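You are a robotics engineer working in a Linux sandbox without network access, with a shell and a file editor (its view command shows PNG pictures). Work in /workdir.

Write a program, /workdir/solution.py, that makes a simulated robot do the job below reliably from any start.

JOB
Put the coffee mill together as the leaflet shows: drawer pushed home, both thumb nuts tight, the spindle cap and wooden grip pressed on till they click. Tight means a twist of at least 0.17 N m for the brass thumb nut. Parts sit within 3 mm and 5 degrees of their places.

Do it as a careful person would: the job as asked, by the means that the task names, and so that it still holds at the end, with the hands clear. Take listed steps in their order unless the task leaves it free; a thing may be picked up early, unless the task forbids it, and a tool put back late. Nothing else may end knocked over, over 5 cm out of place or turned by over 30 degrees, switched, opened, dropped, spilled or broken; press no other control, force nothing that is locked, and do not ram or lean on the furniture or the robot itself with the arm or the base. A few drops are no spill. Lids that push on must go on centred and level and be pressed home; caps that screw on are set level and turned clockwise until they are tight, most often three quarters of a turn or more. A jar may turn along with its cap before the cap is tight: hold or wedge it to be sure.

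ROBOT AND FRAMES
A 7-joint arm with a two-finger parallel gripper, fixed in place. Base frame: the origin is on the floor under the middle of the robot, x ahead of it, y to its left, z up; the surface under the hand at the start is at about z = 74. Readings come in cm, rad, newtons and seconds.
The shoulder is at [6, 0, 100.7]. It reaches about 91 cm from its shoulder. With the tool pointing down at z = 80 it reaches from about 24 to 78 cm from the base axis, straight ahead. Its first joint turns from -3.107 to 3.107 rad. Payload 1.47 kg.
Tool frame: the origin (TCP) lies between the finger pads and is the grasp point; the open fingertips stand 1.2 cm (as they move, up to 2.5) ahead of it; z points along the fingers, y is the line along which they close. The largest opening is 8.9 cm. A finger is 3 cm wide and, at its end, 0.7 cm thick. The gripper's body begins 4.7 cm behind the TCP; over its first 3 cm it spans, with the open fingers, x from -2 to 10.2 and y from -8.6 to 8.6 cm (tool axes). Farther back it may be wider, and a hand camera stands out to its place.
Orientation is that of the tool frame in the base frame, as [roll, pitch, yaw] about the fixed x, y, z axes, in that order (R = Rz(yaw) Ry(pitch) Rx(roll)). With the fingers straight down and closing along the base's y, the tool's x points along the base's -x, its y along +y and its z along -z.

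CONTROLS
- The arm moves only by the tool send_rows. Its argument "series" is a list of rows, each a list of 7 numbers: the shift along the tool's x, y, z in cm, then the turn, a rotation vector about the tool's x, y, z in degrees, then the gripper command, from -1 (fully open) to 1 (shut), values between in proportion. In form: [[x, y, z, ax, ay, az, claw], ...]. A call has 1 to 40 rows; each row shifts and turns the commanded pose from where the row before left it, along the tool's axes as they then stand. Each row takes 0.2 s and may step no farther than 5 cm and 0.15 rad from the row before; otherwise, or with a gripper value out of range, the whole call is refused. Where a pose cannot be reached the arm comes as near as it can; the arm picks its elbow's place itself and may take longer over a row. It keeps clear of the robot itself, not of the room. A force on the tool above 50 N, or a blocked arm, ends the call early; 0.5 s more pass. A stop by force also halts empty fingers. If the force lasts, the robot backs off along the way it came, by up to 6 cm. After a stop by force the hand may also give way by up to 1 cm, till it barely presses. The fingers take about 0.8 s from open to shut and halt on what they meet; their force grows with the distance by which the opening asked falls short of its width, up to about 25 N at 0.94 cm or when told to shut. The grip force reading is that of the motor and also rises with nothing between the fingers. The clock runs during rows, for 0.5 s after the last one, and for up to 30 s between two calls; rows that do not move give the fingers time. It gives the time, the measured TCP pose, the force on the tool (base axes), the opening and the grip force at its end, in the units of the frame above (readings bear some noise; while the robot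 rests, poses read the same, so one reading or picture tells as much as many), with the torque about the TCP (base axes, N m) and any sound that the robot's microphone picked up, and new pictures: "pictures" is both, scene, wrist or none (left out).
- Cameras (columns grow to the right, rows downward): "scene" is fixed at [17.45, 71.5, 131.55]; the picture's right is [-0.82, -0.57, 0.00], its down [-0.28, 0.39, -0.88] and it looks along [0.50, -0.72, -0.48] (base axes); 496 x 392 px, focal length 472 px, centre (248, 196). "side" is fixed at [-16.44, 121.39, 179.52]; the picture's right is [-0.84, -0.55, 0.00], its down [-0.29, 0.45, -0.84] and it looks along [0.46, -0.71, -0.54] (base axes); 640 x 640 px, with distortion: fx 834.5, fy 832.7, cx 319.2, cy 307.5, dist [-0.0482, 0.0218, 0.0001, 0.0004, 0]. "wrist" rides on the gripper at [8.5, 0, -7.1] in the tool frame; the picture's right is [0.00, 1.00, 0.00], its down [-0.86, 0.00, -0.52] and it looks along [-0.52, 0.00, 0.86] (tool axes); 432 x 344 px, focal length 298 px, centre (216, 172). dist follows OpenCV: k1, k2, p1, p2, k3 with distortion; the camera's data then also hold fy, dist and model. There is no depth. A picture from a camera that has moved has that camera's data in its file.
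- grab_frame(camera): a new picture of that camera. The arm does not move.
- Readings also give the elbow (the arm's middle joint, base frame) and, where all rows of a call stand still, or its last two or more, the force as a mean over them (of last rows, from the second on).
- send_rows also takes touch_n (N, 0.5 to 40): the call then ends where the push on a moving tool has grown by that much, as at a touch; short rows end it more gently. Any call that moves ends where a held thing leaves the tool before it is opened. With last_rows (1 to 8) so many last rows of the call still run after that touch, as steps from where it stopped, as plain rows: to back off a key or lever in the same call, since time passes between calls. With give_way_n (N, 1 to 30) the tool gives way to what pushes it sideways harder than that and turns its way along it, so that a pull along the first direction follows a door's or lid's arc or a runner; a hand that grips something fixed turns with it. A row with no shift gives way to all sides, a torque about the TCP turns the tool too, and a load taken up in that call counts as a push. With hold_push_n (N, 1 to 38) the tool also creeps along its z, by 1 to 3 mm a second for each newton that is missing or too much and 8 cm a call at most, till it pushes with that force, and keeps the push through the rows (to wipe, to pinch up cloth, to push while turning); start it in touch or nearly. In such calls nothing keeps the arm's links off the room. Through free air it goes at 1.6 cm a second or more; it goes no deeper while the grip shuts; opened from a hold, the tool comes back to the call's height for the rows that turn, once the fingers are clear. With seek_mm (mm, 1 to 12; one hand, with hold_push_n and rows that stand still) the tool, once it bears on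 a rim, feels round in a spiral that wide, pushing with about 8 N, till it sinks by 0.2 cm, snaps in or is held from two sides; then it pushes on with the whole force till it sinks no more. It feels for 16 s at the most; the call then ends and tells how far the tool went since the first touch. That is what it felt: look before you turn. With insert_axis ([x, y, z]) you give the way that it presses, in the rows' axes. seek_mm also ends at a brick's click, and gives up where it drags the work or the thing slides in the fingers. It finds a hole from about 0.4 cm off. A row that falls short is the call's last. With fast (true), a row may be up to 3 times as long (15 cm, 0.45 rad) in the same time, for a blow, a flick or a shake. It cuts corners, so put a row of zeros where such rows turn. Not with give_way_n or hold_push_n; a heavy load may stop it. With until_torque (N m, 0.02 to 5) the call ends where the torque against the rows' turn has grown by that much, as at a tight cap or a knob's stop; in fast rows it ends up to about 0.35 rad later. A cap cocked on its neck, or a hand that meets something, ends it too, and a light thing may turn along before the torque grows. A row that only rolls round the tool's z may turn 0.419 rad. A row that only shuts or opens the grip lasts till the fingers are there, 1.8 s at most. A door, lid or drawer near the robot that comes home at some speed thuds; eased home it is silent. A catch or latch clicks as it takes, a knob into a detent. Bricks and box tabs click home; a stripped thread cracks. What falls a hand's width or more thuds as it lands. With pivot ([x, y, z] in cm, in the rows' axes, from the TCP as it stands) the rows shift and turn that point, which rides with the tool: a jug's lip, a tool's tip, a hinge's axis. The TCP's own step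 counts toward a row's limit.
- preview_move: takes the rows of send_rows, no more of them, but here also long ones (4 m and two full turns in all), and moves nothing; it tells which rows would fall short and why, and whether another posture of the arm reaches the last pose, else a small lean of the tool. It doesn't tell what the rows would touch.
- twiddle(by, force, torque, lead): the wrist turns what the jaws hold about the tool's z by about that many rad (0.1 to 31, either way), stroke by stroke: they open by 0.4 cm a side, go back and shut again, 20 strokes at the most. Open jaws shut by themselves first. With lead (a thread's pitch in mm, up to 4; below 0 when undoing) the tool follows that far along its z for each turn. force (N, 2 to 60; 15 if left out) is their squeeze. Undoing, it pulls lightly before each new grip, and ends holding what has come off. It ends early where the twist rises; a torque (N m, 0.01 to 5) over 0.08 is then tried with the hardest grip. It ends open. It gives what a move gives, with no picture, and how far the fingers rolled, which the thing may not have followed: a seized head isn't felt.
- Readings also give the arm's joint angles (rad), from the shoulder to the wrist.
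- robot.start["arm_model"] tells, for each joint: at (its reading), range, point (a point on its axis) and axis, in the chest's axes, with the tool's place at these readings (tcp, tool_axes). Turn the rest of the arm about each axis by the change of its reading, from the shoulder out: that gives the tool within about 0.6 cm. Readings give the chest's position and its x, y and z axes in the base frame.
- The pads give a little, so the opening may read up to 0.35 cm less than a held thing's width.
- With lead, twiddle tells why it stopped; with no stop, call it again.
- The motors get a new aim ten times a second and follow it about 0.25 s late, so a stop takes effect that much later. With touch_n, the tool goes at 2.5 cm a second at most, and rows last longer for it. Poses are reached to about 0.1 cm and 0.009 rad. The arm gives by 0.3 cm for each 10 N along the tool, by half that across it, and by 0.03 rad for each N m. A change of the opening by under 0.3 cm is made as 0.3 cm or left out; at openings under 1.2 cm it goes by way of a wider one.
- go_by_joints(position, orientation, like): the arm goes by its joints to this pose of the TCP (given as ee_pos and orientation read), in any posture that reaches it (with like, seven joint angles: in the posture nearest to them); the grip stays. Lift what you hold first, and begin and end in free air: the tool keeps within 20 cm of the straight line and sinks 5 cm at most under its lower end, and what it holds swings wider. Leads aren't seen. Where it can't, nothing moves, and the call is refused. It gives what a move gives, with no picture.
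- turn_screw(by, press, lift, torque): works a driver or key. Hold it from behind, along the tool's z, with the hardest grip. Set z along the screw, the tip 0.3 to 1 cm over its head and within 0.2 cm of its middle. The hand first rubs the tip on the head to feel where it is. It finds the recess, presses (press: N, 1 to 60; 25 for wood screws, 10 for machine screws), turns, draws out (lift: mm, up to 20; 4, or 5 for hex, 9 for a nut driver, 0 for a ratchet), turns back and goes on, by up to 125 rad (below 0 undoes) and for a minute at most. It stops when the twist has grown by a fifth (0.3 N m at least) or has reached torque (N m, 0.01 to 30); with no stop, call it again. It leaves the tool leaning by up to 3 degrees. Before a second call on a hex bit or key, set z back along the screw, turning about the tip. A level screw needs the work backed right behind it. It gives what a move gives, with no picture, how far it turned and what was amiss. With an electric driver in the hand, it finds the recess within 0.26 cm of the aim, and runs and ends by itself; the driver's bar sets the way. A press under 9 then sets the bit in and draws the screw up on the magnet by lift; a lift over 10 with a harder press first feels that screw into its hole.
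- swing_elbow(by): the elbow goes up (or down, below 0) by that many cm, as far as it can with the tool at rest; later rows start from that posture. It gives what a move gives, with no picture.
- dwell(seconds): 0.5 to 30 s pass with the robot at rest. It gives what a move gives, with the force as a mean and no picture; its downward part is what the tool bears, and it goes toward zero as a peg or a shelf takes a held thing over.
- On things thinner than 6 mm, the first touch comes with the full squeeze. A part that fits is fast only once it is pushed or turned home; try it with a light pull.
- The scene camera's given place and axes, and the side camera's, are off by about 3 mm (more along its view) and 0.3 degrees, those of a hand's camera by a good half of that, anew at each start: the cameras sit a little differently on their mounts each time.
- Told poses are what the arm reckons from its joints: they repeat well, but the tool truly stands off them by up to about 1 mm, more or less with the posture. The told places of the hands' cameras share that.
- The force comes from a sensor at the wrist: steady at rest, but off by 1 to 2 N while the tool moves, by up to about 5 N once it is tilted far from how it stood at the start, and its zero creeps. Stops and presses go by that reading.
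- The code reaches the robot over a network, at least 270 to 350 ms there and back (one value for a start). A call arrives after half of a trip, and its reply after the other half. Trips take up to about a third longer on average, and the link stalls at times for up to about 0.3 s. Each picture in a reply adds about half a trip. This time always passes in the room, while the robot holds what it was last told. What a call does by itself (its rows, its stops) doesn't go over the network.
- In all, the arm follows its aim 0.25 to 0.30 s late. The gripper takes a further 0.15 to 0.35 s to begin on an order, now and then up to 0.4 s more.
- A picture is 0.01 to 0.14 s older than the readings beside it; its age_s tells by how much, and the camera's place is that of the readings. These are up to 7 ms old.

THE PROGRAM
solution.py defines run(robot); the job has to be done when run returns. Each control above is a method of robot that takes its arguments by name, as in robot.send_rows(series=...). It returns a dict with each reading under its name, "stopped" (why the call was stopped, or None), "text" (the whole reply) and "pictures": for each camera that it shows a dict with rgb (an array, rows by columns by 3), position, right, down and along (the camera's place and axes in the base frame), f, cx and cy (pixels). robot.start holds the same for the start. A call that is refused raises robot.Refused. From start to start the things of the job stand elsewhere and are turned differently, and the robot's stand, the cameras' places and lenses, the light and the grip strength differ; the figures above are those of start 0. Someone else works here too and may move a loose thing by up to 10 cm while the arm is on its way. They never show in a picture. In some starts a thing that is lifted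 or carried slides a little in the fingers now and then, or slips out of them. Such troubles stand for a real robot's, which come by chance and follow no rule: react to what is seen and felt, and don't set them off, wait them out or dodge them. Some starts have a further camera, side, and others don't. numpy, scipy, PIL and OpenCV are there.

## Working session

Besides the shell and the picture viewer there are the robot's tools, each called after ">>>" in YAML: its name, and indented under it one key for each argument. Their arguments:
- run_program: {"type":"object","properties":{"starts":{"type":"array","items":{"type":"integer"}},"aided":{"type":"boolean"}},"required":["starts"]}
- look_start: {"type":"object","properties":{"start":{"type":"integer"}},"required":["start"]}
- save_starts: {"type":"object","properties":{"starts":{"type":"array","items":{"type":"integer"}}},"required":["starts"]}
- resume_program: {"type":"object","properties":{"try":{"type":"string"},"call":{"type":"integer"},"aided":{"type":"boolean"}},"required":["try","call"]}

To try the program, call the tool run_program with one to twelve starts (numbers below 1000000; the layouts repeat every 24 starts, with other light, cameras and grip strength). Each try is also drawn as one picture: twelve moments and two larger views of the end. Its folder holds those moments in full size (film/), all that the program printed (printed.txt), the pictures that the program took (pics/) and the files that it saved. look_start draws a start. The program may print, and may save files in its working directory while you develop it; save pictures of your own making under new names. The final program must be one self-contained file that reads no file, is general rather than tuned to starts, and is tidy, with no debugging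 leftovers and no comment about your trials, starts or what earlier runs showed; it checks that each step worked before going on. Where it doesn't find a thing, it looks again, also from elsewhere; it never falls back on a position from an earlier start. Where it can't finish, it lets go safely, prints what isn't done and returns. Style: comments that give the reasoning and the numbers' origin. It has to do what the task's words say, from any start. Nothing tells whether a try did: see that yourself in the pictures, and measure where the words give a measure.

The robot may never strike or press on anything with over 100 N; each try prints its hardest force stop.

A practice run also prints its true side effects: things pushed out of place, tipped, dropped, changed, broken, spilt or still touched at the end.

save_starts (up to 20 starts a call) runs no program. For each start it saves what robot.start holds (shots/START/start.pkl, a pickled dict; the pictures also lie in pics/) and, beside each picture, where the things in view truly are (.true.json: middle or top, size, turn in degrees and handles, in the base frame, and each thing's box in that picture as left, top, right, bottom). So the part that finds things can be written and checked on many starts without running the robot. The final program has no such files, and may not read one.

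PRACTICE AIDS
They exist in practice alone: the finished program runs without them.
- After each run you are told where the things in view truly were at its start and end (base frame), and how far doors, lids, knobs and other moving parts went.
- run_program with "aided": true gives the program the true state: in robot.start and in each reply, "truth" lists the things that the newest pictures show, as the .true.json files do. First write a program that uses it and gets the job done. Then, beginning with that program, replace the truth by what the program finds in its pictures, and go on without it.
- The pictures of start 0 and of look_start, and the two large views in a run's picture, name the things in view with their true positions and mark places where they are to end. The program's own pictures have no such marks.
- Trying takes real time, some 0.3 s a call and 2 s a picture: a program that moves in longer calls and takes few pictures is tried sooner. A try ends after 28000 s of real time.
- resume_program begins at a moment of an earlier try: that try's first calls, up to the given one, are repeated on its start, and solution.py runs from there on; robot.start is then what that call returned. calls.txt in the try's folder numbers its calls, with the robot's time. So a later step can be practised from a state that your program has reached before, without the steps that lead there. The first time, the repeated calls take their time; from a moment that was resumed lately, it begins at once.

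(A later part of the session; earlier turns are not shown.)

```bash
cd /workdir; ls; ls src dev tmp | head -100
```

```text
dev
pics
runs
shots
solution.py
src
start0
tmp
dev:
build.sh
collect.py
data.py
poses.pkl
sol.py
tomo.py
tomo2.py

src:
a_base.py
b_arm.py
c_shapes.py
d_view.py

tmp:
a.py
geo.py
kin.py
lib0.py
m0.png
m1.png
mem.txt
mo.py
mont.py
t1.py
t2.py
t3.py
t3a.py
tab.py
z.png
z2.png
```

```bash
cd /workdir; cat src/a_base.py src/b_arm.py
```

```text
"""Put the coffee mill together as its leaflet shows.

Every thing of the job has a small solid model.  The wrist camera's sharp edges
are fitted to these models, which tells where a part lies, how it sits in the
fingers and whether it has gone home; the same models keep the hand clear of
the other things.  Lengths are in cm, angles in degrees, joint angles in rad,
and a pose is a 4 x 4 matrix in the robot's base frame.
"""
import heapq
import itertools
from functools import cached_property, lru_cache

import cv2
import numpy as np
from scipy import ndimage
from scipy.spatial import cKDTree
from scipy.spatial.transform import Rotation

cv2.setNumThreads(1)

TABLE = 74.0                    # the table's top, from the task
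X, Y, Z = np.eye(3)


# ---------------------------------------------------------------- poses

def shift(x=0.0, y=0.0, z=0.0):
    pose = np.eye(4)
    pose[:3, 3] = x, y, z
    return pose


def turn(axis, degrees, about=(0, 0, 0)):
    """A turn round an axis that runs through the point `about`."""
    pose = np.eye(4)
    pose[:3, :3] = cv2.Rodrigues(unit(axis) * np.radians(degrees))[0]
    pose[:3, 3] = about - pose[:3, :3] @ about
    return pose


def nudge(step, about=(0, 0, 0)):
    """Six numbers as a pose: a shift, and a rotation vector (rad) at `about`."""
    pose = np.eye(4)
    pose[:3, :3] = cv2.Rodrigues(np.array(step[3:6], float))[0]
    pose[:3, 3] = step[:3] + about - pose[:3, :3] @ about
    return pose


def inverse(pose):
    return np.linalg.inv(pose)


def carry(pose, points):
    """Points in a pose's frame, given in the frame that the pose stands in."""
    return np.asarray(points, float) @ pose[:3, :3].T + pose[:3, 3]


def length(vectors):
    return np.linalg.norm(vectors, axis=-1)


def unit(vectors):
    vectors = np.asarray(vectors, float)
    return vectors / np.maximum(length(vectors), 1e-12)[..., None]


def rotation_vector(matrices):
    return Rotation.from_matrix(matrices[..., :3, :3]).as_rotvec()


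def angle_between(a, b):
    return np.degrees(np.arccos(np.clip(np.sum(unit(a) * unit(b), -1), -1, 1)))


def heading(vector):
    return float(np.degrees(np.arctan2(vector[1], vector[0])))


def wrap(degrees, period=360.0):
    return (degrees + period / 2) % period - period / 2


def hand_down(yaw=0.0, pitch=0.0):
    """Fingers down, the camera on the side that `yaw` points to; a pitch
    swings the fingertips toward that side."""
    return turn(Z, yaw) @ turn(Y, -pitch) @ np.diag([1.0, -1, -1, 1])


class Trouble(Exception):
    """A step did not go as planned; the message says what was seen or felt."""


# ---------------------------------------------------------------- the arm

WIDEST = 8.89                   # the fingers' largest opening


def finger_reach(opening):
    """How far the fingertips stand ahead of the TCP.  They swing on links, so
    this changes with the opening; measured by touching the table."""
    return float(np.interp(opening, [0, 1.1, 2.2, 3.6, 5.3, 7.07, WIDEST],
                           [2.47, 2.54, 2.57, 2.45, 2.25, 1.87, 1.25]))


class Arm:
    """The robot's controls in terms of poses, and the arm's kinematics."""

    def __init__(self, robot):
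        self.robot = robot
        model = {key: np.array(value, float)
                 for key, value in robot.start["arm_model"].items()}
        chest = shift(*robot.start["chest position"])
        chest[:3, :3] = np.transpose(robot.start["chest axes"])
        self.zero, self.limits = model["at"], model["range"]
        self.pivots = carry(chest, model["point"])
        self.axes = unit(model["axis"] @ chest[:3, :3].T)
        tool = shift(*model["tcp"])
        tool[:3, :3] = Rotation.from_matrix(model["tool_axes"].T).as_matrix()
        self.tool = chest @ tool
        self.shoulder = self.pivots[1]
        self.claw = -1.0
        self.read(robot.start)
        self.aim = self.pose

    def read(self, reply):
        self.pose = shift(*reply["ee_pos"])
        self.pose[:3, :3] = Rotation.from_euler("xyz", reply["orientation"]).as_matrix()
        self.joints = np.array(reply["joint angles"], float)
        self.opening = reply["opening"]
        self.force = np.array(reply["contact_force"], float)
        self.stopped = reply["stopped"] or ""
        self.text = reply["text"]

    def forward(self, joints):
        """Tool poses, and each joint's pivot and axis, for rows of joint angles."""
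        joints = np.atleast_2d(joints)
        link = np.tile(np.eye(4), (len(joints), 1, 1))
        pivots, axes = [], []
        for pivot, axis, angle in zip(self.pivots, self.axes, (joints - self.zero).T):
            pivots.append(link[:, :3, :3] @ pivot + link[:, :3, 3])
            axes.append(link[:, :3, :3] @ axis)
            step = np.tile(np.eye(4), (len(joints), 1, 1))
            step[:, :3, :3] = Rotation.from_rotvec(np.outer(angle, axis)).as_matrix()
            step[:, :3, 3] = pivot - step[:, :3, :3] @ pivot
            link = link @ step
        return link @ self.tool, np.stack(pivots, 1), np.stack(axes, 1)

    def solve(self, poses):
        """Joint angles for tool poses, and which of them can be reached.  The
        third joint stays at zero, which keeps the elbow up, away from the table."""
        poses = np.reshape(poses, (-1, 4, 4))
        wrist = poses[:, :3, 3] - 22 * poses[:, :3, 2] - self.shoulder
        joints = np.tile([0, 0.2, 0, 1.3, 0, 1.1, 0], (len(poses), 1))
        joints[:, 0] = np.arctan2(wrist[:, 1], wrist[:, 0])
        rest = np.swapaxes(self.forward(joints)[0], 1, 2)[:, :3, :3] @ poses[:, :3, :3]
        joints[:, 6] = np.arctan2(rest[:, 1, 0] - rest[:, 0, 1], rest[:, 0, 0] + rest[:, 1, 1])
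        todo = np.arange(len(poses))
        for _ in range(40):     # damped least squares; 30 cm weigh as much as 1 rad
            now, pivots, axes = self.forward(joints[todo])
            miss = np.c_[(poses[todo, :3, 3] - now[:, :3, 3]) / 30, rotation_vector(
                poses[todo, :3, :3] @ np.swapaxes(now[:, :3, :3], 1, 2))]
            slope = np.concatenate([np.cross(axes, now[:, None, :3, 3] - pivots) / 30, axes], 2)
            slope[:, 2] = 0
            step = (slope @ np.linalg.solve(np.swapaxes(slope, 1, 2) @ slope + 1e-3 * np.eye(6),
                                            miss[..., None]))[..., 0]
            joints[todo] += step / np.maximum(1, np.abs(step).max(1) / 0.4)[:, None]
            todo = todo[length(miss) > 5e-4]
            if not len(todo):
                break
        joints[:, 6] = wrap(joints[:, 6], 2 * np.pi)
        reached = ((joints > self.limits[:, 0] + 0.06) & (joints < self.limits[:, 1] - 0.06)).all(1)
        reached &= (joints[:, 3] > 0.62) & (joints[:, 3] < 2.9)     # the elbow is straight at 0.4
        reached &= np.abs(joints[:, 4]) < 1.9                       # the wrist is not flipped over
        reached[todo] = False
        return joints, reached

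    def jump(self, pose, joints):
        """Go through free air by the joints."""
        self.read(self.robot.go_by_joints(
            position=pose[:3, 3].tolist(), like=joints.tolist(),
            orientation=Rotation.from_matrix(pose[:3, :3]).as_euler("xyz").tolist()))
        self.aim = self.pose

    def rows(self, start, goal, step, degrees):
        """Rows for a straight move, in even steps no longer than those given."""
        way = goal[:3, 3] - start[:3, 3]
        spin = rotation_vector(start[:3, :3].T @ goal[:3, :3])
        count = int(max(1, np.ceil(length(way) / step), np.ceil(np.degrees(length(spin)) / degrees)))
        frames = start[:3, :3] @ Rotation.from_rotvec(np.outer(range(count), spin / count)).as_matrix()
        return [[*(way / count @ frame), *np.degrees(spin / count), self.claw] for frame in frames]

    def send(self, rows, **options):
        self.read(self.robot.send_rows(series=np.array(rows, float).tolist(), **options))

    def glide(self, *goals, step=3.0, degrees=7.0, **options):
        """Move straight through poses.  Rows add up from the commanded pose, not
        from the measured one, so that is tracked in `aim`.  True if not stopped."""
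        start = self.aim
        rows = [row for a, b in zip((start,) + goals, goals) for row in self.rows(a, b, step, degrees)]
        for first in range(0, len(rows), 40):
            self.send(rows[first:first + 40], **options)
            if self.stopped or "out of reach" in self.text:
                self.aim = self.pose
                return False
        self.aim = self.pose if "hold_push_n" in options else goals[-1]
        return True

    def set_claw(self, opening):
        """The opening that the next rows will ask for; 0 is the full squeeze."""
        self.claw = float(np.clip(1 - 2 * opening / WIDEST, -1, 1))

    def grip(self, opening):
        self.set_claw(opening)
        self.send([[0, 0, 0, 0, 0, 0, self.claw]])
```

```bash
cd /workdir; cat src/c_shapes.py
```

```text
# ---------------------------------------------------------------- solid models

def box(x0, x1, y0, y1):
    return np.array([[x0, y0], [x1, y0], [x1, y1], [x0, y1]], float)


def arc(radius, x=0.0, y=0.0, start=0.0, end=352.5, count=48):
    angles = np.radians(np.linspace(start, end, count))
    return np.c_[x + radius * np.cos(angles), y + radius * np.sin(angles)]


def tube(inner, outer, top, foot=0.0):
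    return box(inner, outer, foot, top)


def around(loop, spacing):
    """Walk round an anticlockwise loop.  Gives its corners with the outward
    normals before and after them, and evenly spread points with their normal."""
    sides = np.roll(loop, -1, 0) - loop
    normals = unit(sides[:, ::-1] * [1, -1])
    ends = np.cumsum(length(sides))
    count = max(12, int(ends[-1] / spacing))
    along = (np.arange(count) + 0.5) * ends[-1] / count
    side = np.searchsorted(ends, along)
    points = loop[side] + sides[side] - unit(sides[side]) * (ends[side] - along)[:, None]
    return (loop, np.roll(normals, 1, 0), normals), (points, normals[side])


class Solid:
    """A flat outline with holes, either drawn along z between two heights or,
    without heights, turned round z.  Loops run anticlockwise.  A dark solid
    takes up room but shows no edges."""

    def __init__(self, outline, heights=None, holes=(), at=np.eye(4), dark=False):
        self.loops = [np.array(outline, float)] + [hole[::-1] for hole in holes]
        self.heights, self.at, self.back, self.dark = heights, at, inverse(at), dark
        low, high = self.loops[0].min(0), self.loops[0].max(0)
        if heights:
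            self.bounds = np.array([[*low, heights[0]], [*high, heights[1]]])
        else:
            self.bounds = np.array([[-high[0], -high[0], low[1]], [high[0], high[0], high[1]]])
        self.middle = carry(at, self.bounds.mean(0))
        self.radius = length(self.bounds[1] - self.bounds[0]) / 2
        self.cell = max(0.02, (high - low).max() / 400)
        self.corner = low - 1.5
        self.cells = np.ceil((high - low + 3) / self.cell).astype(int)

    @cached_property
    def table(self):
        """The signed distance to the outline on a fine grid."""
        mask = np.zeros(self.cells[::-1], np.uint8)
        drawn = [[loop for loop in self.loops]] + ([] if self.heights else [[self.loops[0] * [-1, 1]]])
        for loops in drawn:     # a turned outline is mirrored, so that its axis is no surface
            cv2.fillPoly(mask, [np.int32((loop - self.corner) / self.cell * 16) for loop in loops], 1, shift=4)
        outside, inside = (cv2.distanceTransform(m, cv2.DIST_L2, 0) for m in (1 - mask, mask))
        return np.where(mask, 1 - inside, outside) * np.float32(self.cell)

    def distance(self, points):
        """Signed distance of points that are given in the solid's own frame."""
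        x, y, z = points[..., 0], points[..., 1], points[..., 2]
        u, v = (x, y) if self.heights else (np.hypot(x, y), z)
        u, v = (u - self.corner[0]) / self.cell, (v - self.corner[1]) / self.cell
        i, j = np.clip(u, 0, self.cells[0] - 1), np.clip(v, 0, self.cells[1] - 1)
        flat = self.table[(j + 0.5).astype(int), (i + 0.5).astype(int)] + np.hypot(u - i, v - j) * self.cell
        if not self.heights:
            return flat
        beyond = np.maximum(self.heights[0] - z, z - self.heights[1])
        return np.where((flat > 0) & (beyond > 0), np.hypot(flat, beyond), np.maximum(flat, beyond))

    def blocks(self, points, eye):
        """Which lines from points to an eye pass through the solid."""
        points, eye = carry(self.back, points), carry(self.back, eye)
        rays = unit(eye - points) + 1e-9
        cuts = (self.bounds[:, None] - points) / rays
        enter = np.maximum(cuts.min(0).max(1), 0.2)
        leave = np.minimum(cuts.max(0).min(1), length(eye - points))
        hit = leave > enter
        if hit.any():
            enter, inside = enter[hit, None], (leave - enter)[hit, None]
            along = enter + inside * np.linspace(0.03, 0.97, int(np.clip(inside.max() / 0.2, 4, 32)))
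            hit[hit] = self.distance(points[hit, None] + along[..., None] * rays[hit, None]).min(1) < -0.015
        return hit

    def edges(self, spacing):
        """Bits of edge: place, direction and the normals of the two faces that
        meet there.  Round faces count as many narrow flat ones."""
        bits = []

        def add(*vectors):
            bits.append(np.stack(np.broadcast_arrays(*vectors), -2).reshape(-1, 4, 3))

        def level(flat, z):
            return np.c_[flat, np.full(len(flat), z)]

        def spun(flat, angles):
            r, z = np.moveaxis(np.atleast_2d(flat)[:, None], -1, 0)
            return np.stack(np.broadcast_arrays(r * np.cos(angles), r * np.sin(angles), z), -1)

        for loop in self.loops:
            (corners, before, after), (points, normals) = around(loop, spacing)
            if self.heights:
                for z, face in zip(self.heights, (-Z, Z)):
                    add(level(points, z), np.cross(Z, level(normals, 0)), level(normals, 0), face)
                for z in np.arange(self.heights[0] + spacing / 2, self.heights[1], spacing):
                    add(level(corners, z), Z, level(before, 0), level(after, 0))
                continue
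            for corner, a, b in zip(corners, before, after):
                if corner[0] > 0:
                    angles = np.linspace(0, 2 * np.pi, max(12, int(6.3 * corner[0] / spacing)), False)
                    add(spun(corner, angles), spun([1, 0], angles + np.pi / 2), spun(a, angles), spun(b, angles))
            keep = (points[:, 0] > 0.01) & (np.abs(normals[:, 0]) > 0.05)
            points, normals, angles = points[keep], normals[keep], np.radians(np.arange(0, 360, 10))
            add(spun(points, angles), spun(normals[:, ::-1] * [-1, 1], angles),
                spun(normals, angles - np.radians(5)), spun(normals, angles + np.radians(5)))
        bits = np.concatenate(bits) @ self.at[:3, :3].T
        bits[:, 0] += self.at[:3, 3]
        return bits


class Shape:
    """Solids that move as one."""

    def __init__(self, *solids):
        self.solids = solids
        corners = np.concatenate([carry(s.at, list(itertools.product(*s.bounds.T))) for s in solids])
        self.bounds = np.array([corners.min(0), corners.max(0)])
        self.middle = self.bounds.mean(0)
        self.size = (self.bounds[1] - self.bounds[0]).max() / 2
        self.radius = length(corners - self.middle).max()
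        self.spacing = float(np.clip(self.size / 16, 0.14, 0.4))

    def distance(self, points):
        return np.min([s.distance(carry(s.back, points)) for s in self.solids], 0)

    @cached_property
    def edges(self):
        """The bits of edge that lie on the surface, and which of them are creases.
        A ring of points round a crease is far from half buried."""
        bits = np.concatenate([solid.edges(self.spacing) for solid in self.solids if not solid.dark])
        ring = arc(0.12, start=11.25, end=348.75, count=16)
        buried = (self.distance(bits[:, None, 0] + ring[:, :1] * bits[:, None, 2] + ring[:, 1:] * np.cross(
            bits[:, 1], bits[:, 2])[:, None]) < 0).mean(1)
        sharp = angle_between(bits[:, 2], bits[:, 3]) > 35
        keep = (buried < 0.85) & ~(sharp & (np.abs(buried - 0.5) < 0.05))
        bevelled = sharp & (buried < 0.45)      # a bevel of 0.5 mm moves the edge that shows inward
        bits[bevelled, 0] -= 0.02 * (bits[bevelled, 2] + bits[bevelled, 3])
        return bits[keep], sharp[keep], buried[keep] > 0.55

    @cached_property
    def skin(self):
        """Points spread over the surface, one to each cell of a grid."""
        points = self.edges[0][:, 0]
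        return points[np.unique(np.round(points / (3 * self.spacing)), axis=0, return_index=True)[1]]

    @cached_property
    def core(self):
        """Points inside: whichever way it is seen, their pixels show this shape."""
        points = np.random.default_rng(0).uniform(*self.bounds, (4000, 3))
        return points[self.distance(points) < -0.04][:120]


def lathe(*outline):
    return Shape(Solid(outline))


@lru_cache(maxsize=32)
def fingers(opening, grow=0.0):
    """Both fingers as the wrist camera sees them, made larger by `grow`."""
    tip = finger_reach(opening) + grow
    outline = np.array([[-grow, tip], [-grow, tip - 9], [3.0 + grow, tip - 9],
                        [1.2 + grow, tip - 4.3], [0.7 + grow, tip]]) + [opening / 2, 0]
    upright = turn(Z, 90) @ turn(X, 90)
    return Shape(*(Solid(outline, (-1.4 - grow, 1.4 + grow), at=turn(Z, side) @ upright) for side in (0, 180)))


def post(x, y, radius, top, foot=0.0, dark=False):
    return Solid(tube(0, radius, top, foot), at=shift(x, y), dark=dark)


# The models' sizes were measured in close pictures and between the fingers.  A
# part's frame has its origin under its axis, z up as it sits in the mill.  The
# mill's x points to the right as seen from its front, and its y to the back.
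STUD = 6.8                      # the studs stand this far to either side of the spindle
BOLT = [(0, 9), (0.3, 9), (0.3, 14.2), (0.35, 14.3), (0.35, 15.7), (0.2, 15.9), (0, 15.9)]
MILL = Shape(
    Solid(box(-8.8, 8.8, -8.25, 7.75), (0, 1.15)),
    Solid([(-7.8, -6.5), (-4.8, -6.5), (-4.8, 5.3), (4.8, 5.3), (4.8, -6.5), (7.8, -6.5),
           (7.8, 6.5), (-7.8, 6.5)], (1.15, 5.4)),
    Solid(box(-7.8, 7.8, -6.5, 6.5), (5.4, 9.0), holes=[arc(2.6)]),
    Solid(tube(2.3, 4.3, 9.3, 9.0)),
    Solid([(1.7, 5.5), (2.9, 5.5), (2.9, 9.1), (2.3, 9.1), (2.3, 7.8), (1.7, 7.8)], dark=True),
    Solid(tube(0.52, 0.82, 7.6, 6.0)),
    Solid(BOLT, at=shift(STUD)), Solid(BOLT, at=shift(-STUD)))
DRAWER = Shape(
    Solid(box(-4.62, 4.62, 0, 11.3), (0, 0.4)),
    Solid([(-4.62, 0), (-4.14, 0), (-4.14, 10.82), (4.14, 10.82), (4.14, 0), (4.62, 0),
           (4.62, 11.3), (-4.62, 11.3)], (0.4, 4.0)),
    Solid(box(-5.4, 5.4, -1, 0), (0.05, 4.8)),
    Solid([(0, 0), (0.5, 0), (0.5, 1.2), (1.0, 1.2), (1.0, 2.0), (0.6, 2.2), (0, 2.2)],
          at=shift(0, -1, 2.4) @ turn(X, 90)))
BURR = lathe(*tube(1.52, 2.1, 2.6))
SPINDLE = Shape(
    Solid([(0, 0), (0.4, 0), (0.4, 1.45), (1.0, 1.45), (1.3, 1.8), (0.9, 4.35), (0.4, 4.35), (0.4, 10.4),
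           (0.3, 10.4), (0.3, 13.15), (0.2, 13.3), (0, 13.3)]),
    Solid(arc(0.4, start=30, end=330, count=6), (10.4, 12.0)))
SPRING = lathe(*tube(0.54, 0.82, 1.95))
COLLAR = lathe(*tube(0.46, 1.1, 0.8))
PILLAR = lathe(*tube(0.37, 0.8, 4.7))
HOPPER = lathe((2.15, 0), (2.65, 0), (2.65, 1.1), (3.4, 1.35), (4.15, 1.8), (4.8, 2.4), (5.28, 3.2), (5.57, 4.22),
               (5.22, 4.22), (4.85, 3.2), (4.4, 2.5), (3.8, 1.9), (3.1, 1.45), (2.15, 1.12))
BRIDGE = Shape(Solid(box(-8, 8, -1.1, 1.1), (0, 0.8), holes=[arc(0.73), arc(0.38, STUD), arc(0.38, -STUD)]))
BUSH = lathe((0.42, 0), (0.65, 0), (0.65, 0.8), (1.2, 0.8), (1.2, 1.5), (0.42, 1.5))
NUT = lathe((0.33, 0), (0.7, 0), (0.7, 0.4), (1.22, 0.4), (1.22, 1.4), (0.33, 1.4))
KNOB = 3.35                     # from the middle of a lid's round edge to its knob
LID = Shape(
    Solid(arc(5.55, 0, 0, 12.3, 167.7, 24), (0.35, 0.72)),
    Solid(arc(5.1, 0, 0, 15, 165, 24), (0, 0.35)),
    Solid([(0, 0.7), (0.72, 0.7), (0.72, 2.0), (0.45, 2.27), (0, 2.27)], at=shift(0, KNOB)))
WHEEL = lathe(*tube(0.5, 2.0, 0.8))
WASHER = lathe(*tube(0.5, 1.4, 0.4))
THROW = 8.5                     # from the crank's hub to its pin
CRANK = Shape(
    Solid(tube(0.38, 1.2, 1.36)),
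    Solid(box(1.0, THROW - 0.5, -0.57, 0.57), (0.55, 1.2)),
    Solid([(0, 0), (0.8, 0), (0.8, 1.3), (0.32, 1.3), (0.32, 3.05), (0.2, 3.2), (0, 3.2)], at=shift(THROW)))
CAP = lathe((0.33, 0), (0.9, 0), (0.9, 1.2), (0.68, 1.5), (0.36, 1.73), (0, 1.8), (0, 1.2), (0.33, 1.2))
GRIP = lathe((0.36, 0), (0.95, 0), (0.95, 1.55), (1.38, 2.2), (1.42, 2.8), (1.38, 3.4), (1.0, 3.9), (0.6, 4.0),
             (0, 4.0), (0, 2.4), (0.36, 2.4))

# The parts are laid out on two green boards; the left one has pegs, pedestals
# and two rails.  Green on green shows no edges to speak of.
BOARD = 0.8
SLAB = Solid(np.concatenate([arc(0.8, x * 14.7, y * 12.7, a, a + 90, 5) for x, y, a in
                             ((1, 1, 0), (-1, 1, 90), (-1, -1, 180), (1, -1, 270))]), (0, BOARD))
LEFT_BOARD = Shape(
    SLAB, post(6, -10.5, 0.95, 2.2, dark=True), post(-0.5, -6.5, 0.7, 1.4, dark=True), post(-7, -8, 1.0, 1.4, dark=True),
    *(post(x, y, 0.32, 1.9, dark=True) for x, y in ((-0.5, 10.5), (-0.5, 5), (-0.5, -1), (-6.5, -1), (-0.5, -6.5), (-7, -8))),
    *(Solid(box(-14.6, -10.4, y - 0.4, y + 0.4), (0, 1.6), dark=True) for y in (-3.5, 3.5)))
RIGHT_BOARD = Shape(SLAB, post(-11.5, 9, 0.8, 1.5, dark=True), post(-11.5, 9, 0.32, 1.85, dark=True))
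```

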